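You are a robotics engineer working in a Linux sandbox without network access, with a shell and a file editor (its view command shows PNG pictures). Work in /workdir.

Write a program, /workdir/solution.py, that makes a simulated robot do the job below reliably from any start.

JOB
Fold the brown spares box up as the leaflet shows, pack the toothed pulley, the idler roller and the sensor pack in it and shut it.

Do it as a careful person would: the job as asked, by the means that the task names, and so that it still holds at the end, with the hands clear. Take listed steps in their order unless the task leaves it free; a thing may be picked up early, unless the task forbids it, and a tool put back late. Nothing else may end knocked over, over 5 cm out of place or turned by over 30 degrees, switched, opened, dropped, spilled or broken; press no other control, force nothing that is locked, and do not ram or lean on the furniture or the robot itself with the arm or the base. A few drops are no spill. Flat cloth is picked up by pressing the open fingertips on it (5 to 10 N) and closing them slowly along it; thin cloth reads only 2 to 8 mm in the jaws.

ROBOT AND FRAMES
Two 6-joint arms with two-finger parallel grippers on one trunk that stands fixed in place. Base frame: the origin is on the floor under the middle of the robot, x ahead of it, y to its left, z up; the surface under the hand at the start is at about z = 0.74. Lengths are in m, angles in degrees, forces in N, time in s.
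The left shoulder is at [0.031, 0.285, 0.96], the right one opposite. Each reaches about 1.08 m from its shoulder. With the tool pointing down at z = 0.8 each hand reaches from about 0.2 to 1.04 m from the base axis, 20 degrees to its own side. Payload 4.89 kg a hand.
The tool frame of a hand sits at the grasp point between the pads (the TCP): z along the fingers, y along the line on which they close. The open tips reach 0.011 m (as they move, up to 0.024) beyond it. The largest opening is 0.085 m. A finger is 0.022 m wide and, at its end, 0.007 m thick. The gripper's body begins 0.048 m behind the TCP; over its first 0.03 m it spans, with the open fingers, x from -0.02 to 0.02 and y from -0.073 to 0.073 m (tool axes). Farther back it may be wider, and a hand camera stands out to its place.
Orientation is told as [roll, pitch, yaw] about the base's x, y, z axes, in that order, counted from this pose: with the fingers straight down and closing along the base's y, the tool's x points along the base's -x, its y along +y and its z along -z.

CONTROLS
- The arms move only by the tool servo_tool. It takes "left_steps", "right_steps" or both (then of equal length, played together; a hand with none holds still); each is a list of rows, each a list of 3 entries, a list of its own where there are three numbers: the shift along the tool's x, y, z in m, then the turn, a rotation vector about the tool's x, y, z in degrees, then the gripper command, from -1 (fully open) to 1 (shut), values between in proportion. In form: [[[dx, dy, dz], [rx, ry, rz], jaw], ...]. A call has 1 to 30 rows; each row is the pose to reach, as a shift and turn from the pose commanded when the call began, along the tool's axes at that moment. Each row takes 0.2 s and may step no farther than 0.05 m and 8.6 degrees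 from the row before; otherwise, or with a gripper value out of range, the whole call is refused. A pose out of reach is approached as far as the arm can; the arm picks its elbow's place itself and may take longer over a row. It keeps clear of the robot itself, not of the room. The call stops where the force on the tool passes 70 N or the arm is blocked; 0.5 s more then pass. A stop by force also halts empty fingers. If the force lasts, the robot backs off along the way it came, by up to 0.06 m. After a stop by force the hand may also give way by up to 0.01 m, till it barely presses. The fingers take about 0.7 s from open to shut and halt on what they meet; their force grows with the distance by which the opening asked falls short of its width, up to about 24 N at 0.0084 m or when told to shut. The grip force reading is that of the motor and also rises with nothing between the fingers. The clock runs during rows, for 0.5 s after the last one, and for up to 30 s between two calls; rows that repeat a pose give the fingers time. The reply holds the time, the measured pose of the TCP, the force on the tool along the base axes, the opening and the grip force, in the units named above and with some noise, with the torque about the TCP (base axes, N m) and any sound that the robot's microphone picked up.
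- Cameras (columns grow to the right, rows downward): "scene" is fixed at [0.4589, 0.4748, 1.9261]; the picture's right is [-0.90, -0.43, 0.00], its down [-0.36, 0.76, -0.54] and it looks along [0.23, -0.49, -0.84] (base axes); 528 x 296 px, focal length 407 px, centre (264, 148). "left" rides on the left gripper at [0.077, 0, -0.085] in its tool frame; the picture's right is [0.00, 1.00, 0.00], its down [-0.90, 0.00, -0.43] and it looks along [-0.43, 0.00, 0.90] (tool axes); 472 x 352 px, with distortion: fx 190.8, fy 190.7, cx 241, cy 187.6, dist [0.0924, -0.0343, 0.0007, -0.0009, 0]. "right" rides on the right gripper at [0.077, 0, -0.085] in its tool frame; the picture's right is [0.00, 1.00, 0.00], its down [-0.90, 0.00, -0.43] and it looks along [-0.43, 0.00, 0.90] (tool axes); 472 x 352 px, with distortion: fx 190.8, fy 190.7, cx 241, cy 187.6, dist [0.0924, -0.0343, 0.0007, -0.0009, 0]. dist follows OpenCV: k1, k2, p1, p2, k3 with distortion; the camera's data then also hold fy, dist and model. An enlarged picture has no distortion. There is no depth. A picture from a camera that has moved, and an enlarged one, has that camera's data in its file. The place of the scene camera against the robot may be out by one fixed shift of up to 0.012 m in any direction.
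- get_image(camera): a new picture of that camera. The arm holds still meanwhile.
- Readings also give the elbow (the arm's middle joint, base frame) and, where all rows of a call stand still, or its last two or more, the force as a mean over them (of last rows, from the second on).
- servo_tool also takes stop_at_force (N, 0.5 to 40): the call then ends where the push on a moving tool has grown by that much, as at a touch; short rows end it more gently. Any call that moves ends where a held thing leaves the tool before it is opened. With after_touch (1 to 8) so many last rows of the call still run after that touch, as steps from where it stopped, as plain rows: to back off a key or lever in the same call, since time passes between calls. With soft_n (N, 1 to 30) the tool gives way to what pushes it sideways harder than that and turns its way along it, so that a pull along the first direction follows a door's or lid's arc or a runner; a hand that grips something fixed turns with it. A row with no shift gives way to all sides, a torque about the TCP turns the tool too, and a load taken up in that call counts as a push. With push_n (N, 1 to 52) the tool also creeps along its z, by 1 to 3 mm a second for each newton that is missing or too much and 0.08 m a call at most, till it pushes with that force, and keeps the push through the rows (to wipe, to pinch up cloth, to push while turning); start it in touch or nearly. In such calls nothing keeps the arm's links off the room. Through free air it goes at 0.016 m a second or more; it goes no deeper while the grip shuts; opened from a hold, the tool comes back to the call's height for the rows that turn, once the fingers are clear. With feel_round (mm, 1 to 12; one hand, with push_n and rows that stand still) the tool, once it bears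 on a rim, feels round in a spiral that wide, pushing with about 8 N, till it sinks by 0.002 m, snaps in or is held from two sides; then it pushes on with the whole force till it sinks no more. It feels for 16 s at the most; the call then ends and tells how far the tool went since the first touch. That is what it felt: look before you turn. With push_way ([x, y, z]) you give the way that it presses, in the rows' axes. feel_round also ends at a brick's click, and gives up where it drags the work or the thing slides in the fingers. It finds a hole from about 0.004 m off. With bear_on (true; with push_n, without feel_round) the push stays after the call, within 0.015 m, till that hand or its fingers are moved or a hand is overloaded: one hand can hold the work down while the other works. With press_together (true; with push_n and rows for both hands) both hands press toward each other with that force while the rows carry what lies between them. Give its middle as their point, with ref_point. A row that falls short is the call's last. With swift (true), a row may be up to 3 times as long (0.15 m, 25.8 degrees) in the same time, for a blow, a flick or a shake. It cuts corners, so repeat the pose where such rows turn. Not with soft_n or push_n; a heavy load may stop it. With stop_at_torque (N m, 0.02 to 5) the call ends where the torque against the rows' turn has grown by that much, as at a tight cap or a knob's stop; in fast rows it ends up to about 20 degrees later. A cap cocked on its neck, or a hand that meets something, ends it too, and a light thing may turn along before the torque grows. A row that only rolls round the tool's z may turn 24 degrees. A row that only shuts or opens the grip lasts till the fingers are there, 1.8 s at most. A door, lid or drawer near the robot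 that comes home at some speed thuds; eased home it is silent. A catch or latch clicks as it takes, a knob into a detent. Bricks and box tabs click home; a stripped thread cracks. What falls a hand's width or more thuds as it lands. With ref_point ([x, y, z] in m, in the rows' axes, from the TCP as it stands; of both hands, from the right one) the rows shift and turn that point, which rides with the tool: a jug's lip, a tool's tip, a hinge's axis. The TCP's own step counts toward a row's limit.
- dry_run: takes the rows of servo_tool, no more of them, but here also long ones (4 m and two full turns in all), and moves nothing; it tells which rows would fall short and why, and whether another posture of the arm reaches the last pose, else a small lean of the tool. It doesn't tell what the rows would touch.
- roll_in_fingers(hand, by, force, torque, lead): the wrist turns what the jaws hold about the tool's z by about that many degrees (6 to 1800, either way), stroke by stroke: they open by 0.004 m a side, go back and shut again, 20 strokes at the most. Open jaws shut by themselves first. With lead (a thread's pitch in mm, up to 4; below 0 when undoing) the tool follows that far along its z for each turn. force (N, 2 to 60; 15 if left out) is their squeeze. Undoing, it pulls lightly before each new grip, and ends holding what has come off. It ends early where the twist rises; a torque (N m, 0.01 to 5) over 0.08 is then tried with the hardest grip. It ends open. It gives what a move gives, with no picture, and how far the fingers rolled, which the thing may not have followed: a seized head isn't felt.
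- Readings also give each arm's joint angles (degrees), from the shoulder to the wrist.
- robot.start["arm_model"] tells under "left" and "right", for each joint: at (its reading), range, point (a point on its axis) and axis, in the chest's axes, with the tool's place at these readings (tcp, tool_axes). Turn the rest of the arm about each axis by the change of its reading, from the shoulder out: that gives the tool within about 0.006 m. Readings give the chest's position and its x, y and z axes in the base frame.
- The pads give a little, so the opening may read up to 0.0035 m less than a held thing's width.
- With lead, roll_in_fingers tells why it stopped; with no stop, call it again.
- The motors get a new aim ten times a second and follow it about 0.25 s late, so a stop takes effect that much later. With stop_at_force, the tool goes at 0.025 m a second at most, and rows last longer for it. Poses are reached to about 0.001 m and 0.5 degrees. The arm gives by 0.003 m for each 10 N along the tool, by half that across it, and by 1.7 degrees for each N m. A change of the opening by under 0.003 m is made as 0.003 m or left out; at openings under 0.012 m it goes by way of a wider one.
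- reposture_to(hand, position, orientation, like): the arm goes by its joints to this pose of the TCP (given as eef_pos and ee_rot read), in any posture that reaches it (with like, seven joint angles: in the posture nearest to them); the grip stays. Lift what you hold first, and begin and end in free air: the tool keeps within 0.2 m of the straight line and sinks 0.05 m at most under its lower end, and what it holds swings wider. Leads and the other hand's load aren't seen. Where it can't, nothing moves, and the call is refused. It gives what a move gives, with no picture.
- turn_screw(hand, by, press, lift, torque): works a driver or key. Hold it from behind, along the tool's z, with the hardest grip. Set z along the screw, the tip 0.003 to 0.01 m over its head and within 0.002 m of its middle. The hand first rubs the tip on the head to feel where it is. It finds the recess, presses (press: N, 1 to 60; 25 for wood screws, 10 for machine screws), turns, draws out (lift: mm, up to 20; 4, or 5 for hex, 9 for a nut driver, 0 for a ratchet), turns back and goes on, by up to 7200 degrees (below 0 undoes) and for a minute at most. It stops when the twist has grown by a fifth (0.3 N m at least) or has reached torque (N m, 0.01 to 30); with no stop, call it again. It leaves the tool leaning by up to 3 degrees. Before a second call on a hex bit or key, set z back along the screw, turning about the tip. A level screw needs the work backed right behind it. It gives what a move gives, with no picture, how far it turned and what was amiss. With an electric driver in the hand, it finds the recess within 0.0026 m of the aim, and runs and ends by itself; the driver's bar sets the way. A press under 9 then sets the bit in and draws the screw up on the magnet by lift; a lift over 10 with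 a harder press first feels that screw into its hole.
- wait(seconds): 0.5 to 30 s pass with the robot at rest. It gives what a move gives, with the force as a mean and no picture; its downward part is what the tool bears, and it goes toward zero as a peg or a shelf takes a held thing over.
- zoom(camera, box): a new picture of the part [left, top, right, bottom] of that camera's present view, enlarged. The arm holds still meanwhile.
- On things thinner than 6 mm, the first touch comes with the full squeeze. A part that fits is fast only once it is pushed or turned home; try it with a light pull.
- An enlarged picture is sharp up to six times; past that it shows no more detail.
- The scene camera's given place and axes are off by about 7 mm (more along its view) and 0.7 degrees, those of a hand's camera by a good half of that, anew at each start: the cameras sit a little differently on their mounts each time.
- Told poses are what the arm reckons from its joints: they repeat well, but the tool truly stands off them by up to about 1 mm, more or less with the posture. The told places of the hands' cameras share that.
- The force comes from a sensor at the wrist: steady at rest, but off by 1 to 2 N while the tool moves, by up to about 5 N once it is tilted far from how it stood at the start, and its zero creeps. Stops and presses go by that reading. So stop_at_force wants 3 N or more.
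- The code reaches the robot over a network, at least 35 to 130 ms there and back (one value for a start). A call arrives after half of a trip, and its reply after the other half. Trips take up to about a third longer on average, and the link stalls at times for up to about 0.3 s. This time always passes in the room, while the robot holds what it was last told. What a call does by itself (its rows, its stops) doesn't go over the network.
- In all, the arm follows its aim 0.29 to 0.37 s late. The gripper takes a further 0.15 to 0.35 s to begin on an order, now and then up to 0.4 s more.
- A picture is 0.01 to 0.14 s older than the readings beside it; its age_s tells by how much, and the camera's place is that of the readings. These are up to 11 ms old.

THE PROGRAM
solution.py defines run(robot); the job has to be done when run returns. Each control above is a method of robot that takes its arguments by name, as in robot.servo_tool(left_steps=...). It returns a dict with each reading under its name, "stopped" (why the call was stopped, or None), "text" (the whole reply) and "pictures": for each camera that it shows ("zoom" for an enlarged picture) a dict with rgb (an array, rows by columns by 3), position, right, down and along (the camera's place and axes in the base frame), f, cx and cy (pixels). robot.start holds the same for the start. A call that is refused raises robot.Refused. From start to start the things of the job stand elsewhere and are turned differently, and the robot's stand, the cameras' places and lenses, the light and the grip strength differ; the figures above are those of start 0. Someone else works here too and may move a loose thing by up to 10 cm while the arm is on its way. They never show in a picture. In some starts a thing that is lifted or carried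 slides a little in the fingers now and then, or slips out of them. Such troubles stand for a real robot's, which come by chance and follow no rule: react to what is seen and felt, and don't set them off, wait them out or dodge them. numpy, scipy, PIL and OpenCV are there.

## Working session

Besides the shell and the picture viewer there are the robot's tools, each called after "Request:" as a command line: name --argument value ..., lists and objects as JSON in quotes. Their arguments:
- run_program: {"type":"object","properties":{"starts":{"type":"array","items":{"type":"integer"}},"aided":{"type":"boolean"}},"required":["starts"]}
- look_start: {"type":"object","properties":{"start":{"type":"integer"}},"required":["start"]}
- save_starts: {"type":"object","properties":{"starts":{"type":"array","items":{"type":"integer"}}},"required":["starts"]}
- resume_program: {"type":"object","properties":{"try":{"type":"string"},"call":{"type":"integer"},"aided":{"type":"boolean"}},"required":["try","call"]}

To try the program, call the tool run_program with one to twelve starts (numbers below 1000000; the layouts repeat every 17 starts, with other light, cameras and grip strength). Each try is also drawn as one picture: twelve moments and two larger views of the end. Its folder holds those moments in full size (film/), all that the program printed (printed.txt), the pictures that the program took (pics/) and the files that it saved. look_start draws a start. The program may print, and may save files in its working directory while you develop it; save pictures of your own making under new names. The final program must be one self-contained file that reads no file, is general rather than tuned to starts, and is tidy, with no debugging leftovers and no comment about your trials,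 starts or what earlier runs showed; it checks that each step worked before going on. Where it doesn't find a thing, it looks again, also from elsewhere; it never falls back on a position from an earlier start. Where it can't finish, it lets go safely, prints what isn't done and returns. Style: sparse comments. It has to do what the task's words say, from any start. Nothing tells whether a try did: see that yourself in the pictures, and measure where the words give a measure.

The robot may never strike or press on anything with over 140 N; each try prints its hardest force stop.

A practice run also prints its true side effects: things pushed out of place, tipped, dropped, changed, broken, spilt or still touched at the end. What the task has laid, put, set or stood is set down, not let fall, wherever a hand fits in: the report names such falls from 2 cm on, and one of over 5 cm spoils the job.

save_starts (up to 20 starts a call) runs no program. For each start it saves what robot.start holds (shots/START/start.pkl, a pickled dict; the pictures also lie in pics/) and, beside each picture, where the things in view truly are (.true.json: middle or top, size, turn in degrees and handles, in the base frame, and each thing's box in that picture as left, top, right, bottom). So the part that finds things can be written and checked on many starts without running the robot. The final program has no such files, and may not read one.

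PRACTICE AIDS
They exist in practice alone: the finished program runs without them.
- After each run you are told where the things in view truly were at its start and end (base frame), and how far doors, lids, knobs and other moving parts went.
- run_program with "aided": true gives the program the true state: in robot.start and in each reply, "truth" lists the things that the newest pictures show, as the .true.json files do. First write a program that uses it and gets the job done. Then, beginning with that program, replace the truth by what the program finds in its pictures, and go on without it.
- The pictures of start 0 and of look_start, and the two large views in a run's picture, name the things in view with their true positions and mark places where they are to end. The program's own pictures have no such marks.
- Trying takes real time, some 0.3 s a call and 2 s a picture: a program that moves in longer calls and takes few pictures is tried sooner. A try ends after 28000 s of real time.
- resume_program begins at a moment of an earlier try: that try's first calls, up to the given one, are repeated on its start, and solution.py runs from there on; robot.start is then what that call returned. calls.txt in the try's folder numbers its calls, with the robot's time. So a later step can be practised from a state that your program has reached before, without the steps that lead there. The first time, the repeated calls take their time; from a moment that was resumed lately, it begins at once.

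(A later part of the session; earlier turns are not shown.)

```bash
cd /workdir; cat dev/p2_vision.py; cat dev/hook.py; cat dev/sum.sh dev/lg.sh dev/build.sh dev/exp.sh
```

```text
CARD = 2.8
NEAR, FAR = -1, 1
SIDE = {NEAR: 'near side', FAR: 'far side'}
WING = {NEAR: 'near wing', FAR: 'far wing'}
FRONT_EAR = {NEAR: 'near front ear', FAR: 'far front ear'}
BACK_EAR = {NEAR: 'near back ear', FAR: 'far back ear'}
PULLEY, ROLLER, SENSOR = ITEMS = ('toothed pulley', 'idler roller', 'sensor pack')
ITEM_TOP = 20.5
LEAST_SCORE = {PULLEY: 0.45, ROLLER: 0.35, SENSOR: 0.38}


def blank_panels():
    """For each panel: its parent, a point on its hinge, the way from the hinge, its flat outline."""
    def band(*half):
        return [(s * x, y) for x, y in half for s in (-1, 1)]

    panels = {
        'floor': (None, (0, 0), (0, 1), band((91.5, -86.5), (91.5, 86.5))),
        'front wall': ('floor', (0, 86.5), (0, 1), band((92.9, 86.5), (92.9, 139.5))),
        'wall top': ('front wall', (0, 139.5), (0, 1), band((88.6, 139.5), (88.6, 146.3))),
        'inner wall': ('wall top', (0, 146.3), (0, 1), band((88.6, 146.3), (86.2, 197))),
        'back wall': ('floor', (0, -86.5), (0, -1), band((92.9, -86.5), (92.9, -139.6))),
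        'lid': ('back wall', (0, -139.6), (0, -1), band((87.5, -139.6), (87.5, -302.7))),
        'flap': ('lid', (0, -302.7), (0, -1), band((82, -302.7), (70.5, -347.3))),
    }
    ear = [(95, 83.2), (141.8, 83.2), (141.8, 122.8), (132.4, 142.8), (95, 142.8)]
    wing = [(87.5, 147), (96, 148.8), (106, 154.8), (116.8, 166.8), (126.8, 182.8), (131.8, 196.8),
            (131.8, 279.2), (87.5, 296.4)]
    for s in (NEAR, FAR):
        panels[SIDE[s]] = ('floor', (s * 91.5, 0), (s, 0), [(s * x, y) for x in (91.5, 144.4) for y in (-83.2, 83.2)])
        panels[FRONT_EAR[s]] = (SIDE[s], (0, 84), (0, 1), [(s * x, y) for x, y in ear])
        panels[BACK_EAR[s]] = (SIDE[s], (0, -84), (0, -1), [(s * x, -y) for x, y in ear])
        panels[WING[s]] = ('lid', (s * 87, 0), (s, 0), [(s * x, -y) for x, y in wing])
        panels[f'tab {s}'] = ('inner wall', (0, 197), (0, 1), [(s * x, y) for x in (32, 68) for y in (190, 200.3)])
    return panels


PANELS = blank_panels()
PRISMS = {name: np.array([(x, y, z) for x, y in panel[3] for z in (0, CARD)]) for name, panel in PANELS.items()}
PANEL_CORNERS = np.split(np.arange(sum(map(len, PRISMS.values()))), np.cumsum([len(p) for p in PRISMS.values()])[:-1])


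def placements(folds):
    """Rotation and shift of each panel in the box frame, at the given fold angles."""
    placed = {None: (np.eye(3), np.zeros(3))}
    for name, (parent, hinge, (x, y), _) in PANELS.items():
        axes, shift = placed[parent]
        if folds.get(name):
            bend, hinge = turn(vec(y, -x, 0) * folds[name]), vec(*hinge, CARD / 2)
            axes, shift = axes @ bend, shift + axes @ (hinge - bend @ hinge)
        placed[name] = axes, shift
    return placed


def corners(folds):
    placed = placements(folds)
    return np.vstack([prism @ placed[name][0].T + placed[name][1] for name, prism in PRISMS.items()])


def cast(points, eye):
    """Where `points` appear on the plane z = 0, seen from `eye`."""
    return eye[:2] + (points[..., :2] - eye[:2]) * eye[2] / np.maximum(eye[2] - points[..., 2:], 30)


def lifted(points, z=0.0):
    return np.concatenate([points, np.full(points.shape[:-1] + (1,), float(z))], -1)


def tint(rgb):
    return np.log((rgb[..., 0] + 6) / (rgb[..., 2] + 6))


def brown_from(card, background):
    """The tint that parts card from background; upright panels are far browner than flat ones."""
    return background + min(card - background, 0.42) / 2


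class View:
    """A picture with its camera. `mount` holds the camera's shift, turn and edge bias."""

    def __init__(self, picture, mount):
        self.picture, self.rgb, self.mount = picture, picture['rgb'].astype(np.float32), mount
        self.eye, self.axes = self.camera(mount)

    def camera(self, mount):
        axes = np.column_stack([self.picture[key] for key in ('right', 'down', 'along')])
        return 1000 * np.asarray(self.picture['position']) + axes @ mount[:3], axes @ turn(mount[3:6])

    def sample(self, points):
        """Colours at a 2D array of world points, and which of them are in the picture and lit."""
        lens = self.picture
        ray = (points - self.eye) @ self.axes
        depth = np.maximum(ray[..., 2], 1e-3)
        x, y = np.clip(ray[..., 0] / depth, -1.5, 1.5), np.clip(ray[..., 1] / depth, -1.2, 1.2)
        k1, k2, p1, p2, k3 = np.zeros(5) if lens.get('dist') is None else lens['dist']
        r2 = x * x + y * y
        gain = 1 + r2 * (k1 + r2 * (k2 + r2 * k3))
        u = lens['cx'] - 0.5 + lens['f'] * (x * gain + 2 * p1 * x * y + p2 * (r2 + 2 * x * x))
        v = lens['cy'] - 0.5 + lens.get('fy', lens['f']) * (y * gain + p1 * (r2 + 2 * y * y) + 2 * p2 * x * y)
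        rows, columns = self.rgb.shape[:2]
        seen = (u > 1) & (u < columns - 2) & (v > 1) & (v < rows - 2) & (abs(x) < 1.5) & (abs(y) < 1.2)
        return cv2.remap(self.rgb, u.astype(np.float32), v.astype(np.float32), cv2.INTER_LINEAR), seen


def grid(xs, ys, z=0.0):
    return lifted(np.stack(np.meshgrid(xs, ys), -1), z)


def footprint(flat, shape, origin, pitch):
    """Mask of the panels whose corners lie at `flat`, on a grid that begins at `origin`."""
    mask = np.zeros(shape, np.uint8)
    for index in PANEL_CORNERS:
        hull = cv2.convexHull(np.round((flat[index] - origin) / pitch * 16).astype(np.int32))
        cv2.fillConvexPoly(mask, hull, 1, shift=4)
    return mask


def search_box(views, around, span, yaws, folds):
    """Rough frame of the box: where its outline best parts brown from not brown."""
    pitch, margin = 6, 66
    offsets = pitch * np.arange(-span // pitch - margin, span // pitch + margin + 1)
    points = grid(offsets, offsets) + around.origin
    total, count = np.zeros((2,) + points.shape[:2], np.float32)
    for view in views:
        rgb, seen = view.sample(points)
        seen &= rgb.max(-1) > 45
        if seen.any():
            total += np.clip(tint(rgb) - np.percentile(tint(rgb)[seen], 25), 0, 0.7) * seen
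            count += seen
    known = (count > 0).astype(np.float32)
    brown = total / np.maximum(count, 1)
    best, solid = (0.0, None), corners(folds)
    for yaw in yaws:
        flat = cast(solid @ turn(yaw * UP).T, views[0].eye - around.origin)
        inside = footprint(flat, (2 * margin + 1,) * 2, -margin * pitch, pitch)
        ring = cv2.dilate(inside, np.ones((9, 9), np.uint8)) - inside
        means = []
        for mask in (inside.astype(np.float32), ring.astype(np.float32)):
            covered = cv2.matchTemplate(known, mask, cv2.TM_CCORR)
            means.append(cv2.matchTemplate(brown, mask, cv2.TM_CCORR) / np.maximum(covered, 1))
            means[-1][covered < 0.35 * mask.sum()] = np.nan
        score = np.nan_to_num(means[0] - means[1])
        row, column = np.unravel_index(score.argmax(), score.shape)
        if score[row, column] > best[0]:
            best = score[row, column], Frame(*points[row + margin, column + margin], yaw)
    return best[1] if best[0] > 0.12 else None


def outline(eye, folds, clearance):
    """Points on the box's outline as seen from `eye`: their edges' corners, places and normals."""
    flat = cast(corners(folds), eye)
    hulls = [index[cv2.convexHull(flat[index].astype(np.float32), returnPoints=False)[:, 0]] for index in PANEL_CORNERS]
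    ends, places, normals, borders = [], [], [], []
    for hull in hulls:
        pairs = np.column_stack([hull, np.roll(hull, -1)])
        start, run = flat[hull], flat[pairs[:, 1]] - flat[hull]
        length = np.linalg.norm(run, axis=1)
        outward = run[:, ::-1] * (1, -1) / np.maximum(length, 1e-6)[:, None]
        borders.append((outward, (outward * start).sum(1)))
        for i in np.flatnonzero(length > 9):
            for along in np.arange(4, length[i] - 3, 3):
                ends.append(pairs[i])
                places.append(start[i] + run[i] * along / length[i])
                normals.append(outward[i])
    ends, places, normals = map(np.array, (ends, places, normals))
    probes = places[:, None] + normals[:, None] * np.linspace(0.2, clearance, 5)[:, None]
    covered = np.any([(probes @ outward.T <= limit).all(-1).any(-1) for outward, limit in borders], axis=0)
    return ends[~covered], places[~covered], normals[~covered]


def trace_outline(view, frame, folds, reach):
    """Rays, in the camera's axes, to where the card truly ends near its expected outline."""
    ends, places, normals = outline(frame.local(view.eye), folds, reach + 2)
    offsets = np.arange(-reach - 4, reach + 4.1, 0.5)
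    rgb, seen = view.sample(frame.world(lifted(places[:, None] + normals[:, None] * offsets[:, None])))
    usable = seen.all(1) & (rgb[:, -1].max(-1) > 45) & (rgb[:, 0].max(-1) > 30)
    if usable.sum() < 20:
        return ends[:0], np.zeros((0, 3)), 0
    ends, places, normals, rgb = ends[usable], places[usable], normals[usable], rgb[usable]
    card, background = np.percentile(tint(rgb[:, 0]), 65), np.percentile(tint(rgb[:, -1]), 35)
    excess = rgb[..., 0] - np.exp(background) * rgb[..., 2]
    fall = -np.gradient(cv2.GaussianBlur(excess, (9, 1), 1.5), axis=1)
    brown = tint(rgb) > brown_from(card, background)
    candidate = brown[:, :-16] & ~brown[:, 16:] & (rgb[:, 16:].max(-1) > 45)
    peak = 8 + (fall[:, 8:-8] * candidate).argmax(1)
    rows = np.arange(len(peak))
    before, top, after = (fall[rows, peak + i] for i in (-1, 0, 1))
    found = candidate[rows, peak - 8] & (top >= np.maximum(before, after)) & (top > 0.8) & (card - background > 0.15)
    offset = offsets[peak] + 0.25 * (after - before) / np.maximum(2 * top - before - after, 1e-6)
    rays = (frame.world(lifted(places + normals * offset[:, None])) - view.eye) @ view.axes
    return ends[found], (rays / np.linalg.norm(rays, axis=1)[:, None])[found], len(found)


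def fit_box(views, frame, folds, loose=None, calibrate=False, reaches=(14, 7, 4)):
    """Fit the box's frame, the `loose` folds (name: spread) and, if asked, the camera's mount.

    Returns frame, folds and mount, or None where the outline does not bear them out.
    """
    loose, z, mount = loose or {}, frame.origin[2], views[0].mount
    prior = np.r_[frame.origin[:2], frame.yaw, [folds.get(name, 0) for name in loose], np.zeros(7 * calibrate)]
    spread = np.r_[30, 30, 10, list(loose.values()), [5, 5, 5, 0.5, 0.5, 0.5, 0.5] * calibrate]
    values = np.r_[prior[:len(prior) - 7 * calibrate], mount[:7 * calibrate]]

    def unpack(values):
        return (Frame(*values[:2], z, values[2]), {**folds, **dict(zip(loose, values[3:]))},
                values[-7:] if calibrate else mount)

    def misses(values):
        frame, folds, mount = unpack(values)
        solid, pixels = frame.world(corners(folds)), []
        for view, (ends, rays, _) in zip(views, traces):
            eye, axes = view.camera(mount)
            plane = np.cross(solid[ends[:, 0]] - eye, solid[ends[:, 1]] - eye)
            sine = ((rays @ axes.T) * plane).sum(1) / np.linalg.norm(plane, axis=1)
            pixels.append(view.picture['f'] * sine - mount[6])
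        return np.concatenate(pixels + [(values - prior) / spread])

    for reach in reaches:
        frame, now, mount = unpack(values)
        views = [View(view.picture, mount) for view in views]
        traces = [trace_outline(view, frame, now, reach) for view in views]
        if sum(len(trace[0]) for trace in traces) < 40:
            return None
        result = least_squares(misses, values, bounds=(prior - 4 * spread, prior + 4 * spread),
                               loss='cauchy', f_scale=reach / 7, x_scale=spread, max_nfev=25)
        values = result.x
    close = abs(result.fun[:-len(values)]) < 1.2
    slopes = np.vstack([result.jac[:-len(values)][close], np.diag(1 / spread)])
    doubt = np.sqrt(np.diag(np.linalg.inv(slopes.T @ slopes)))
    if close.sum() < 0.5 * sum(trace[2] for trace in traces) or max(doubt[:2]) > 1 + calibrate or doubt[2] > 0.4:
        return None
    return unpack(values)


def fold_by_outline(view, frame, folds, name, angles):
    """The one of `angles` for a fold at which the box best covers the brown of the picture."""
    points = grid(np.arange(-240, 240, 2), np.arange(-520, 320, 2))
    rgb, seen = view.sample(frame.world(points))
    seen &= rgb.max(-1) > 45
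    eye = frame.local(view.eye)
    masks = np.array([footprint(cast(corners({**folds, name: angle}), eye), seen.shape, points[0, 0, :2], 2)
                      for angle in angles], bool)
    inside, outside = seen & masks.all(0), seen & ~masks.any(0)
    if min(inside.sum(), outside.sum()) < 500:
        return angles[0]
    card, background = np.median(tint(rgb)[inside]), np.percentile(tint(rgb)[outside], 35)
    brown = np.clip((tint(rgb) - brown_from(card, background)) / 0.1, -1, 1) * seen
    return angles[np.argmax([brown[mask].sum() for mask in masks] - 0.5 * abs(vec(*angles) - folds.get(name, 0)))]


def fold_by_edges(view, frame, folds, name, angles):
    """The one of `angles` for an ear's fold at which its rim best follows edges in the picture."""
    rim = lifted(np.array(PANELS[name][3]), CARD / 2)
    rim = np.vstack([np.linspace(start, end, 12)[2:-1] for start, end in zip(rim[1:], np.roll(rim, -1, 0)[1:])])
    eye, scores = frame.local(view.eye), []
    for angle in angles:
        axes, shift = placements({**folds, name: angle})[name]
        flat = cast(rim @ axes.T + shift, eye).reshape(-1, 9, 2)
        run = flat[:, -1:] - flat[:, :1]
        across = run[..., ::-1] * (1, -1) / np.linalg.norm(run, axis=-1, keepdims=True)
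        strips = flat[:, :, None] + across[:, :, None] * np.arange(-4, 4.1)[:, None]
        rgb, seen = view.sample(frame.world(lifted(strips.reshape(-1, 9, 2))))
        light = np.log(rgb.mean(-1) + 20)
        steps = np.minimum(abs(light[:, 2:] - light[:, :-2]), 0.2) * (1 - 0.1 * abs(np.arange(-3, 4)))
        scores.append((steps.max(1) * seen.all(1)).mean())
    return angles[np.argmax(scores)]


def find_rim(views, points):
    """Index of the column of `points` at which the light table first gives way to the dark."""
    drops = []
    for view in views:
        rgb, seen = view.sample(points)
        light = np.where(seen, np.log(rgb.sum(-1) + 30), np.nan)
        drops.append(light[:, :-4] - light[:, 4:])
    drops = np.vstack(drops)
    share = (drops > 0.25).sum(0) / np.maximum(np.isfinite(drops).sum(0), 15)
    return int(np.argmax(share > 0.6 * share.max())) + 3 if share.max() > 0.4 else None


def ring_means(light, pitch, inner, outer, sectors):
    """For each pixel, the mean of `light` in each sector of a ring around it."""
    offsets = pitch * np.arange(-(outer // pitch), outer // pitch + 1)
    x, y = np.meshgrid(offsets, offsets)
    ring = (np.hypot(x, y) >= inner) & (np.hypot(x, y) <= outer)
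    sector = np.round(np.arctan2(y, x) / (2 * np.pi) * sectors) % sectors
    kernels = [np.float32(ring & (sector == i)) for i in range(sectors)]
    return np.array([cv2.filter2D(light, -1, kernel / kernel.sum()) for kernel in kernels])


def wheel_scores(item, light, pitch):
    """The pulley is a plain disc with a dark bore, the roller a light ring in a dark tyre."""
    bore = ring_means(light, pitch, 0, 2.2, 1)[0]
    hub, rim = ring_means(light, pitch, 5.5, 9, 8), ring_means(light, pitch, 13, 17, 8)
    if item == PULLEY:
        return np.sort(hub, 0)[1] - bore - 1.5 * abs(rim - hub.mean(0)).mean(0) - 2 * np.maximum(4.0 - rim.mean(0), 0)
    around = np.sort(ring_means(light, pitch, 24, 29, 8), 0)[3]
    return np.minimum((hub - rim).min(0), around - rim.max(0)) + 0.2 * np.clip(hub.mean(0) - bore, -1, 1)


def pack_scores(blue, light, pitch, eye, yaw):
    """The sensor pack is blue, but for a white half of its top that bears a bar code."""
    size = 56 // pitch

    def mask(xs, ys, zs=(0,)):
        points = cast(np.array([(x, y, z) for x in xs for y in ys for z in zs]) @ turn(yaw * UP).T, eye)
        hull = cv2.convexHull(np.round((points / pitch + size) * 16).astype(np.int32))
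        return cv2.fillConvexPoly(np.zeros((2 * size + 1,) * 2, np.uint8), hull, 1, shift=4)

    def contrast(picture, inside, whole):
        rest = whole > inside
        return cv2.filter2D(picture, -1, inside / inside.sum() - rest / rest.sum())

    body, label, code = mask((-33, 33), (-20, 20), (0, -ITEM_TOP)), mask((-33, 33), (-20, -1)), mask((-22, 22), (-13, -7))
    surround = cv2.dilate(body, np.ones((16 // pitch + 1,) * 2, np.uint8))
    barred = -contrast(light, code, mask((-30, 30), (-18, -3)))
    return contrast(blue, body > label, surround) + np.clip(barred, -0.05, 0.15)


def find_item(view, item, around, span, allowed):
    """Frame of the likeliest place of `item` within `span` of `around` where `allowed` holds."""
    pitch = 1 if span <= 60 else 2
    offsets = np.arange(-span - 56, span + 57, pitch)
    points = grid(offsets, offsets, ITEM_TOP) + around.origin
    rgb, seen = view.sample(points)
    valid = cv2.erode(np.uint8(seen), np.ones((40 // pitch,) * 2, np.uint8), borderValue=0) & allowed(points)
    valid &= abs(points - around.origin)[..., :2].max(-1) <= span
    if not valid.any():
        return None
    light = np.log(rgb.mean(-1) + 20)

    def peak(scores):
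        index = np.unravel_index(np.where(valid, scores, -9).argmax(), scores.shape)
        return scores[index], points[index]

    if item == SENSOR:
        lit = seen & (light > np.median(light[seen]) - 0.3)
        excess = rgb[..., 2] * np.exp(np.percentile(tint(rgb)[lit], 15)) - rgb[..., 0]
        blue = np.clip(2.6 * excess / (rgb[..., 2] + np.percentile(rgb[..., 2][seen], 80)), 0, 0.7)
        eye = view.eye - peak(cv2.blur(blue, (30 // pitch,) * 2) - cv2.blur(blue, (90 // pitch,) * 2))[1]
        yaw = 0
        for turns in (range(0, 360, 15), range(-9, 10, 3), (-1, 0, 1)):
            score, place, yaw = max(((*peak(pack_scores(blue, light, pitch, eye, yaw + t)), yaw + t) for t in turns),
                                    key=lambda found: found[0])
    else:
        (score, place), yaw = peak(wheel_scores(item, light, pitch)), 0
    return Frame(*place[:2], around.origin[2], wrap(yaw, 180)) if score > LEAST_SCORE[item] else None


# ---- development hook ----
import sys, pickle
np.set_printoptions(precision=1, suppress=True, linewidth=250)
_LOG = open('log.txt', 'w'); _T = {}; _FRESH = set(); _N = [0]; _JOB = []; _DUMP = []
_NAME = {'right side':'near side','left side':'far side','right front ear':'near front ear','left front ear':'far front ear','right back ear':'near back ear','left back ear':'far back ear','right lid wing':'near wing','left lid wing':'far wing','lid flap':'flap'}
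_ABBR = {'near side':'NS','far side':'FS','near front ear':'NF','far front ear':'FF','near back ear':'NB','far back ear':'FB','front wall':'FW','wall top':'WT','inner wall':'IW','back wall':'BW','lid':'LID','near wing':'NW','far wing':'FWg','flap':'FL'}
_LAST = {}
def _log(*a): print(*a, file=_LOG, flush=True)
def _true_box():
    t = _T.get('brown spares box')
    return t and Frame(t['centre'][0] * 1000, t['centre'][1] * 1000, 740, wrap(t['yaw'] + 180))
def _true_folds(): return {_NAME.get(n[17:], n[17:]): u['now'] for n, u in _T.items() if 'now' in u}
def _where():
    f = sys._getframe(2); out = []
    while f:
        if isinstance(f.f_locals.get('self'), Bench) and f.f_code.co_name not in ('attempt', '<listcomp>'): out.append(f'{f.f_code.co_name}:{f.f_lineno}')
        f = f.f_back
    return '<'.join(out[:2])
_call = Arms.call
def _logged(self, control, **kw):
    r = _call(self, control, **kw); _N[0] += 1
    for t in r.get('truth') or []: _T[t['name']] = t
    if control == 'get_image' or not _JOB: return r
    j = _JOB[0]; s = f"#{_N[0]} {r['time_s']:.0f}s {_where()} "
    for h in HANDS:
        if h + '_steps' in kw or (control == 'wait' and np.linalg.norm(self.force(h)) > 3):
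            b = j.box.get(h, j.table); s += f"{h[0].upper()}{b.local(self.tip(h))} F{self.force(h) @ b.axes} g{self.gap(h):.0f} "
    if control == 'wait' and 'F[' not in s and not r.get('heard'): return r
    for n, a in _true_folds().items():
        if abs(a - _LAST.get(n, 0)) >= 1.5: _LAST[n] = a; s += f'{_ABBR[n]}={a:.0f} '
    if _true_box() and j.box:
        e = j.box[LEFT].local(_true_box().origin)[:2]
        if np.linalg.norm(e - _LAST.get('e', 0)) > 0.9: s += f'box{e} '; _LAST['e'] = e
    extra = [l for l in r['text'].split('\n') if l and not l.startswith(('time_s', 'left_', 'right_', 'chest', 'truth', 'left joints', 'right joints'))]
    _log(s, ('STOP ' + r['stopped'][:60]) if r['stopped'] else '', ' | '.join(l[:150] for l in extra if l[:20] != (r['stopped'] or '')[:20]))
    return r
Arms.call = _logged
def _wrap(name, show):
    f = globals()[name]
    def g(*a, **k):
        r = f(*a, **k); _log(f'  {name}', show(r, *a, **k))
        pack = lambda x: ('view', x.picture, x.mount) if isinstance(x, View) else ('frame', *x.origin, x.yaw) if isinstance(x, Frame) else [pack(y) for y in x] if isinstance(x, list) else dict(x) if isinstance(x, dict) else None if callable(x) else x
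        _DUMP.append((_N[0], name, [pack(x) for x in a], k, dict(_T)))
        return r
    globals()[name] = g
def _err(F):
    G = _true_box()
    return np.r_[G.local(F.origin)[:2], wrap(F.yaw - G.yaw)] if G else ''
_wrap('fit_box', lambda r, v, fr, folds, loose=None, **k: 'NONE' if not r else f"{r[0].origin} {r[0].yaw:.1f} err{_err(r[0])} " + ' '.join(f'{_ABBR[n]}={r[1][n]:.0f}/{_true_folds().get(n, np.nan):.0f}' for n in loose or {}) + (f' mount{r[2]}' if k.get('calibrate') else ''))
_wrap('search_box', lambda r, *a: 'NONE' if not r else f'{r.origin} {r.yaw:.0f} err{_err(r)}')
_wrap('fold_by_outline', lambda r, v, fr, folds, n, a: f'{n} {r} true {_true_folds().get(n)}')
_wrap('fold_by_edges', lambda r, v, fr, folds, n, a: f'{n} {r} true {_true_folds().get(n)}')
_wrap('find_item', lambda r, v, n, ar, span, al: f'{n} span {span} ' + ('NONE' if not r else f"{r.origin[:2]} {r.yaw:.0f}") + (f" true {_T[n]['centre']} {_T[n]['yaw']} tilt {_T[n]['tilt']}" if n in _T else ''))
_attempt = Bench.attempt
def _attempt_logged(self, what, action, *a, **k):
    if not _JOB: _JOB.append(self)
    def act(*a):
        _log(f'== {what}')
        try: r = action(*a)
        except Exception as e: _log(f'== {what} -> EXC {e!r}'); raise
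        _log(f'== {what} -> {bool(r)} #{_N[0]} ' + ' '.join(f'{_ABBR[n]}={x:.0f}' for n, x in _true_folds().items() if abs(x) > 2))
        if r: pickle.dump({'what': what, 'aim': {h: tuple(p) for h, p in self.arms.aim.items()}, **{k: v for k, v in vars(self).items() if k in ('mount', 'bias', 'folds', 'edge', 'left_end')}, 'holding': self.holding and tuple(self.holding), **{k: {n: (*f.origin, f.yaw) for n, f in getattr(self, k).items()} for k in ('box', 'items')}}, open(f'state_{_N[0]}.pkl', 'wb'))
        return r
    return _attempt(self, what, act, *a, **k)
Bench.attempt = _attempt_logged
_run = run
def run(robot):
    for t in robot.start.get('truth') or []: _T[t['name']] = t
    try: _run(robot)
    finally: pickle.dump(_DUMP, open('dump.pkl', 'wb'))
#!/bin/bash
# sum.sh RUN: step results that failed, last result
for d in /workdir/runs/$1*; do echo "$(basename $d): $(grep -c '\-> True' $d/log.txt) ok; $(tail -c 200 $d/printed.txt | head -c 0)$(grep -o 'Stopped: [^.]*' $d/printed.txt)"; grep -E -- '-> (False|EXC)' $d/log.txt | cut -c1-170 | sed 's/^/    /'; done
#!/bin/bash
# lg.sh RUNDIR 'from pattern' ['to pattern']: condensed log
sed -n "/$2/,${3:+/}${3:-\$}${3:+/}p" /workdir/runs/$1/log.txt | grep -vE 'rise:|look:|view:|hover|release|bear_on' | sed -E 's/^#([0-9]+) [0-9]+s /\1 /; s/<act:[0-9]+//; s/<[a-z_]+:[0-9]+//; s/ +/ /g; s/\[ /[/g' | cut -c1-170
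#!/bin/bash
# build.sh [final]: solution.py from the parts, with the logging hook unless 'final'
cd /workdir; cat dev/p1_core.py dev/p2_vision.py dev/p3_job.py > solution.py
[ "$1" = final ] || cat dev/hook.py >> solution.py
python3 -m pyflakes solution.py 2>/dev/null; python3 -m py_compile solution.py && wc -l solution.py
#!/bin/bash
cd /workdir; cat dev/p1_core.py dev/p2_vision.py dev/p3_job.py dev/hook.py $1 > solution.py; python3 -m py_compile solution.py
```

```bash
cd /workdir; ls runs | tail -12; dev/lg.sh 048_start8 '== fold up the front wall$' | head -90
```

```text
045_start3
046_start0
046_start1
046_start13
046_start14
046_start5
046_start8
047_start0
048_start0
048_start1
048_start13
048_start8
== fold up the front wall
 fit_box [711. -89.9 740.4] 0.2 err[0. -0.9 0.2] NS=89/89 NF=95/94 NB=94/92 FS=88/87 FF=98/92 FB=92/89
293 pad_on_edge:1026 L[-0.1 161.7 10.1] F[0.7 -1. 0. ] g85 
294 pad_on_edge:1027 R[-0.6 -40.9 2.8] F[-1.2 -0.1 42.6] g0 
295 pad_on_edge:1028 L[0.4 161.7 1.9] F[1.6 -1.6 1.9] g85 
296 pad_on_edge:1029 L[0.2 156.2 1.4] F[-0.5 1.7 4.1] g85 
297 pad_on_edge:1030 L[0.6 155.3 1.3] F[-0.9 11. 4.3] g86 
300 raise_front_wall:1148 L[0.3 114.9 52.7] F[1.8 3.6 3.5] g86 FW=-0 IW=60 WT=19 
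301 raise_front_wall:1149 L[-0. 148.7 51.2] F[-0.2 -1.2 -1. ] g85 IW=28 WT=6 
302 raise_front_wall:1150 L[-0.8 148.7 90.7] F[-0. -1.3 -0.7] g85 
303 raise_front_wall:1155 L[-0.2 202.8 5.5] F[0.7 -1. 0.5] g0 
304 raise_front_wall:1156 R[-0.5 -41.2 2.8] F[-1.5 0. 42.8] g0 
305 raise_front_wall:1157 L[0.2 161.7 8.5] F[-1.6 8.2 6.4] g0 IW=59 WT=14 
306 raise_front_wall:1158 L[0.5 101. 64.8] F[-1.2 1.7 2.9] g0 FW=77 IW=38 WT=12 
307 raise_front_wall:1158 L[0.3 91.1 65.4] F[-0.2 1.9 5.3] g0 FW=85 
308 raise_front_wall:1160 L[0.3 91. 65.3] F[0.1 1.7 5.2] g0 R[-0.5 -41.3 2.8] F[-0.8 -0.9 42.8] g0 
309 raise_front_wall:1161 L[-0.3 172.2 80.3] F[0.6 -0.8 -0.6] g0 FW=46 IW=30 WT=7 
 fit_box [711.9 -92.4 740.4] 0.3 err[-0.1 -3.4 0.3] NS=89/89 NF=94/94 NB=94/92 FS=89/87 FF=95/92 FB=94/89 FW=42/46 WT=8/7 IW=36/30
 fold_by_outline front wall 44 true 46.0
== fold up the front wall -> True #313 NB=92 NS=89 NF=94 FW=46 FB=89 IW=30 WT=7 FS=87 FF=92
== lock the inner wall
314 crease_wall_top:1178 L[0.3 142.5 58.8] F[0.3 -0.1 2.7] g0 IW=36 box[0.1 3.4] 
315 crease_wall_top:1179 R[-1.3 -38.8 2.8] F[-1.1 -0.9 42.8] g0 
316 crease_wall_top:1180 L[-0.5 87.2 70.8] F[0.7 1.6 1.2] g0 FW=90 IW=34 WT=9 
317 crease_wall_top:1181 L[0.2 77. 50.3] F[-0.7 -4.1 18.3] g0 NF=89 FW=88 IW=47 WT=88 FS=89 FF=89 
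318 crease_wall_top:1182 L[0.6 74.3 45.2] F[-1.4 -8.9 30.5] g0 IW=52 WT=98 
319 crease_wall_top:1183 L[0.7 74.4 45.2] F[-1.6 -8.4 30.4] g0 R[-1.3 -38.6 2.8] F[0.6 -0.2 41.4] g0 NS=90 
320 crease_wall_top:1185 L[-0.1 76.3 51.6] F[0.4 -6.5 5.7] g0 FW=84 IW=41 WT=82 
321 crease_wall_top:1187 L[0.5 159.8 82.7] F[0.6 -1.4 -0.6] g0 NS=89 FW=51 IW=31 WT=57 FS=87 
322 roll_inner_wall:1201 L[-0.4 104.7 46.7] F[0.6 -0.9 1. ] g75 
323 roll_inner_wall:1202 R[-1.3 -38.6 2.8] F[-1.3 0. 42.7] g0 
324 roll_inner_wall:1203 L[0.1 56.1 62.1] F[0.2 2.6 -1.4] g76 FW=90 FF=92 
325 roll_inner_wall:1204 L[0. 73. 54.3] F[-1.5 2.3 -0.5] g37 NF=99 FF=99 
326 roll_inner_wall:1206 L[0. 73. 54.3] F[-1.8 2.4 -0.3] g37 
327 roll_inner_wall:1206 L[0.7 71.9 44.5] F[1.5 4.4 3.3] g37 NF=95 IW=41 WT=71 FF=95 
328 roll_inner_wall:1206 L[1. 72.1 15.9] F[-0.6 5.3 6.8] g38 NF=93 IW=52 WT=92 FS=90 FF=93 
329 roll_inner_wall:1206 L[1. 76.2 14.9] F[-0.2 5.2 6. ] g30 IW=58 WT=95 
330 roll_inner_wall:1206 L[0.8 79. 14.6] F[-0.8 7.5 6.6] g24 NF=90 IW=64 FF=90 
331 roll_inner_wall:1206 L[1.1 80.2 14.8] F[1.9 1.8 4.2] g22 FW=89 IW=72 WT=90 
332 roll_inner_wall:1206 L[0.8 81.3 15.1] F[0.7 -1.8 4.6] g20 IW=81 WT=84 
333 roll_inner_wall:1207 L[0.8 81.7 15. ] F[0.9 -0.8 3.9] g19 IW=84 WT=83 
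334 roll_inner_wall:1208 L[-0.1 81.8 10.9] F[-0.8 -2.1 1.3] g30 IW=75 WT=86 
335 roll_inner_wall:1209 L[0.2 82.3 75.1] F[0.5 -1.2 -1.1] g30 FW=52 IW=44 WT=57 FS=87 FF=89 
 fit_box [712.8 -91.1 740.4] 0.1 err[0.8 -2.1 0.1] NS=88/89 NF=94/89 NB=94/92 FS=90/87 FF=96/89 FB=90/89 FW=89/52 WT=80/57 IW=100/44
 fold_by_outline front wall 56 true 52.2
== lock the inner wall -> False #339 NB=92 NS=89 NF=89 FW=52 FB=89 IW=44 WT=57 FS=87 FF=89
== lock the inner wall
342 crease_wall_top:1178 L[1.3 141.8 58.2] F[-0.1 -0.7 -0.3] g0 
344 crease_wall_top:1180 L[-0.4 87.2 70.6] F[-0.6 -0.2 -0.9] g0 
345 crease_wall_top:1181 L[-0.3 76.9 56.3] F[-6.2 -1.3 28.2] g0 NS=90 FW=55 IW=61 WT=59 FS=90 FF=93 box[-3.8 1.1] 
346 crease_wall_top:1182 L[-0.1 76.9 56.2] F[-5. -3.7 31.9] g0 NF=92 IW=63 WT=57 box[-2.8 1.1] 
347 crease_wall_top:1183 L[0.1 76.8 56.1] F[-4.3 -4. 31.7] g0 
348 crease_wall_top:1185 L[-0.5 80. 59.1] F[0.3 0.2 -0.2] g0 IW=56 WT=62 FS=88 box[-2.8 3.1] 
349 crease_wall_top:1187 L[-0.1 156.4 85.6] F[0.5 -1. -0.8] g0 NS=89 FW=52 IW=44 WT=57 
== lock the inner wall -> False #349 NB=92 NS=89 NF=92 FW=52 FB=89 IW=44 WT=57 FS=87 FF=92
== lock the inner wall
350 crease_wall_top:1178 L[-0.1 142.6 58.4] F[-0.3 -0.2 -0.4] g0 
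352 crease_wall_top:1180 L[0.5 86.9 70.3] F[0.4 -0.1 -0.8] g0 
353 crease_wall_top:1181 L[0.3 76.3 56.1] F[-6.3 -1.3 27.8] g0 FW=56 IW=62 FS=90 box[-2.8 2.1] 
354 crease_wall_top:1182 L[0.4 75.9 55.8] F[-5.3 -4.1 31.6] g0 NS=90 NF=94 IW=65 WT=55 FF=95 
355 crease_wall_top:1183 L[0.7 75.7 55.6] F[-5.2 -4.4 31.4] g0 
356 crease_wall_top:1185 L[0.6 79.2 58.3] F[0.3 -1. 0.4] g0 IW=56 WT=62 FF=93 box[-2.8 5.1] 
357 crease_wall_top:1187 L[-0.2 157. 84.8] F[-0.3 -0.9 -0.1] g0 NS=89 FW=52 IW=44 WT=57 FS=87 
== lock the inner wall -> False #357 NB=92 NS=89 NF=94 FW=52 FB=89 IW=44 WT=57 FS=87 FF=92
358 back_off:795 L[-0.7 156.8 114.8] F[0.4 -0.3 -0.7] g0 
361 back_off:795 R[-6.1 -51.9 127. ] F[-0.5 -0.6 -0.3] g0 
```

```bash
cd /workdir; dev/lg.sh 048_start1 '== lock the inner wall$' '== lock the inner wall ->' | head -60; ls start0 start0/pics
```

```text
== lock the inner wall
295 crease_wall_top:1178 L[0.3 142.7 59.1] F[0. 1. 3.] g0 IW=31 FW=48 box[-1.3 0.5] 
296 crease_wall_top:1179 R[-1.5 -38.5 2.7] F[0.1 -1.1 41.9] g0 
297 crease_wall_top:1180 L[-0.4 87.1 69.9] F[-1.6 1.2 0.6] g0 WT=11 FW=89 
298 crease_wall_top:1181 L[-0. 77. 51.5] F[-4.5 -2.6 23.5] g0 NF=90 IW=36 WT=96 FS=90 
299 crease_wall_top:1182 L[1. 73.7 46.8] F[-5. -7.7 33.3] g0 IW=50 FF=90 
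300 crease_wall_top:1183 L[1.1 73.9 46.7] F[-4.7 -7.5 33.1] g0 R[-1.5 -38.3 2.7] F[1.8 -0. 39.9] g0 
301 crease_wall_top:1185 L[0.5 77.6 53.3] F[-0.7 -4. 7.8] g0 IW=34 WT=83 FW=83 
302 crease_wall_top:1187 L[0. 158.4 82.6] F[-1.1 -0.2 0.3] g0 IW=27 WT=56 FW=50 FS=87 
303 roll_inner_wall:1201 L[-1.1 102.5 46.5] F[-1. 0.5 -0.1] g75 
304 roll_inner_wall:1202 R[-1.4 -38.2 2.7] F[-0. -0.1 41.6] g0 
305 roll_inner_wall:1203 L[0.4 55.4 62.5] F[0.4 2.5 0.5] g76 FW=88 
306 roll_inner_wall:1204 L[0.2 72.5 53.8] F[-2.2 0.4 0. ] g36 NF=92 WT=58 FF=91 
307 roll_inner_wall:1206 L[0.2 72.7 53.8] F[-2.4 0.6 0.4] g36 
308 roll_inner_wall:1206 L[1.2 71. 43.1] F[-0.4 0.8 2.9] g36 IW=36 WT=79 FW=90 FF=93 
309 roll_inner_wall:1206 L[0.1 70.9 13.4] F[-2.6 1.3 3.8] g37 IW=49 WT=97 FF=91 FS=90 
310 roll_inner_wall:1206 L[0.3 75. 12.3] F[1.1 1.7 3.9] g28 IW=58 
311 roll_inner_wall:1206 L[0.1 77. 11.6] F[0.2 -3.8 0.6] g25 NF=90 IW=64 
312 roll_inner_wall:1206 L[0. 79.5 12.2] F[-0.4 -3.2 2. ] g20 IW=84 WT=82 
313 roll_inner_wall:1206 L[-0. 81.5 12.9] F[-0.4 -4.1 1. ] g16 IW=98 WT=74 
314 roll_inner_wall:1207 L[-0. 84.7 12.9] F[-2.2 3.5 2.7] g9 IW=110 WT=71 FS=88 
315 roll_inner_wall:1208 L[0.7 83. 9.8] F[-1. -0.4 0.6] g30 IW=101 WT=78 
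316 roll_inner_wall:1209 L[0.6 82.7 75.2] F[-0.6 0.3 0.5] g30 
 fit_box [713.2 -93.1 740.3] 0.9 err[1.2 0.9 -0.1] NS=90/90 NF=94/90 NB=92/90 FS=91/89 FF=94/90 FB=92/90 FW=90/90 WT=80/80 IW=100/100
 fold_by_outline front wall 92 true 89.6
321 roll_inner_wall:1215 L[-0.3 79.9 62. ] F[-0.6 0.5 0.9] g0 box[-1.2 -0.9] 
322 roll_inner_wall:1217 L[-0.1 80.1 56.1] F[-3.7 1.4 11.2] g0 IW=98 WT=81 heard: click, click
323 roll_inner_wall:1217 L[-0.1 79.3 55.2] F[-5.6 0.3 19.8] g0 IW=90 WT=90 
324 roll_inner_wall:1217 L[0. 78.9 54.4] F[-7.9 1.7 30.1] g0 IW=85 WT=94 
325 roll_inner_wall:1218 L[0.7 80.8 68.8] F[-0.5 0.4 -0.3] g0 
 fit_box [713.5 -92.7 740.3] 0.8 err[1.5 1.3 -0.2] NB=92/90 FB=93/90
 fold_by_outline front wall 96 true 89.5
== lock the inner wall -> True #329 NS=90 NB=90 NF=90 IW=85 WT=94 FW=90 FF=90 FS=90 FB=90
start0:
pics

start0/pics:
000_left.json
000_left.png
000_right.json
000_right.png
000_scene.json
000_scene.png
```

```bash
cd /workdir; ls; ls /tmp/*.py 2>/dev/null; ls runs/048_start8 | head -30; for f in $(ls -t /tmp/*.py 2>/dev/null | head -3); do echo "--- $f"; head -40 $f; done
```

```text
__pycache__
dev
pics
runs
shots
solution.py
start0
/tmp/a.py
/tmp/l.py
/tmp/o.py
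/tmp/r.py
/tmp/t.py
/tmp/t2.py
/tmp/t3.py
/tmp/t4.py
/tmp/v.py
/tmp/x.py
calls.txt
dump.pkl
film
film.png
log.txt
pics
printed.txt
solution.py
state_136.pkl
state_172.pkl
state_210.pkl
state_231.pkl
state_242.pkl
state_265.pkl
state_276.pkl
state_289.pkl
state_313.pkl
--- /tmp/x.py
def run(robot):
    j=Job(robot); a=j.arms; _JOB.append(j)
    for t in robot.start['truth']: _T[t['name']]=t
    a.call('get_image',camera='right')
    j.set_box(LEFT,Frame(749.4,-249.5,740,-19)); j.station=Frame(666,-150,740); fr=j.drag_frames(); j.set_box(LEFT,j.table)
    spots={LEFT:(0,30,0),RIGHT:(0,-230,0)}
    for h in HANDS: a.aim[h]=a.aim[h]._replace(gap=0,place=a.aim[h].place-5.5*UP)
    ways={h:[a.aim[h]._replace(place=a.aim[h].place+f.world(spots[h])-fr[0].world(spots[h])) for f in fr] for h in HANDS}
    for k in range(0,15):
        try: a.move({h:w[k:k+1] for h,w in ways.items()},step=30)
        except Blocked: break
        _log(a.state['right_joint angles'],a.state['right_elbow'],a.state['right_ft_torque'])
    a.call('get_image',camera='right');a.call('get_image',camera='scene')
--- /tmp/a.py
exec(open('/workdir/dev/dl.py').read())
def stats(v,T,folds):
    F=true_frame(T)
    e,p,n=outline(F.local(v.eye),folds,8)
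    rgb,seen=v.sample(F.world(lifted(p[:,None]+n[:,None]*np.array([-5,6])[:,None])))
    ok=seen.all(1)&(rgb[:,1].max(-1)>45)&(rgb[:,0].max(-1)>30)
    t=tint(rgb[ok]); bg=np.percentile(t[:,1],35)
    return f'bg {bg:.2f} in',np.percentile(t[:,0]-bg,[10,25,50,75,90]),'out',np.percentile(t[:,1]-bg,[5,25,50,75,90])
for i in range(9):
    V=pickle.load(open(f'runs/041_start{i}/views.pkl','rb'))
    for cam in HANDS:
        tag,c,pic,tr=[x for x in V if x[1]==cam][2]
        T=tr
        if 'brown spares box' in T: print(i,cam,*stats(View(pic,np.zeros(7)),T,{}))
D=dump('044_start3','fit_box')
for want in (200,250,300,327,360,479,563,569,589):
    r,n,f,a,k,T=min(D,key=lambda d:abs(d[1]-want)); print(n,*stats(a[0][0],T,{**a[2],**true_folds(T)}))
--- /tmp/t4.py
exec(open('/workdir/dev/lib.py').read())
M=pickle.load(open('/tmp/mounts.pkl','rb'))
for s in range(9):
    V=pickle.load(open(f'/workdir/runs/041_start{s}/views.pkl','rb')); G=true_frame(V[-1][3]); T=V[-1][3]
    S=[View(V[0][2],M[s]),View(V[1][2],np.zeros(7))]
    xs=np.arange(G.origin[0]-40,280,-4.); i=find_rim(S,grid(xs,np.arange(-600,300,10.),740)); edge=xs[i]
    ys=np.arange(G.origin[1]+200,800,4.); i=find_rim(S[:1],grid(np.arange(edge+30,edge+330,10.),ys,740).transpose(1,0,2)); end=ys[i]
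    out=f'{s} edge {edge:.0f} end {end:.0f} |'
    for n in ITEMS:
        F=Frame(*(np.array(T[n]['centre'][:2])*1000),740,T[n]['yaw'] if n==SENSOR else 0)
        on=lambda p:(p[...,0]>edge)&(p[...,1]<end)&(p[...,0]<edge+600)
        off=lambda p:on(p)&(np.linalg.norm((p-F.origin)[...,:2],axis=-1)>(50 if n==SENSOR else 25))
        for v,ar,span in((S[0],Frame(750,150,740),400),(View([v for v in V if v[0]==n][0][2],M[s]),F,130)):
            r=find_item(v,n,ar,span,on); a=DEBUG[-1]; find_item(v,n,ar,span,off); e=err(r,F)
            out+=f" {a:.2f}/{DEBUG[-1]:.2f} "+('none' if e is None else f"{np.hypot(*e[:2]):.0f}"+(f",{wrap(e[2],180):.0f}" if n==SENSOR else ''))
        out+=' |'
    print(out)
    if s==0:
        o=np.arange(-400,400,1.); rgb,_=S[0].sample(grid(o+750,o+150,760.5)); im=rgb.astype(np.uint8).copy(); r=find_item(S[0],PULLEY,Frame(750,150,740),400,on)
        cv2.circle(im,(int(r.origin[0]-350),int(r.origin[1]+250)),30,(255,0,0)); Image.fromarray(im[::-1]).save('/tmp/m.png')
```

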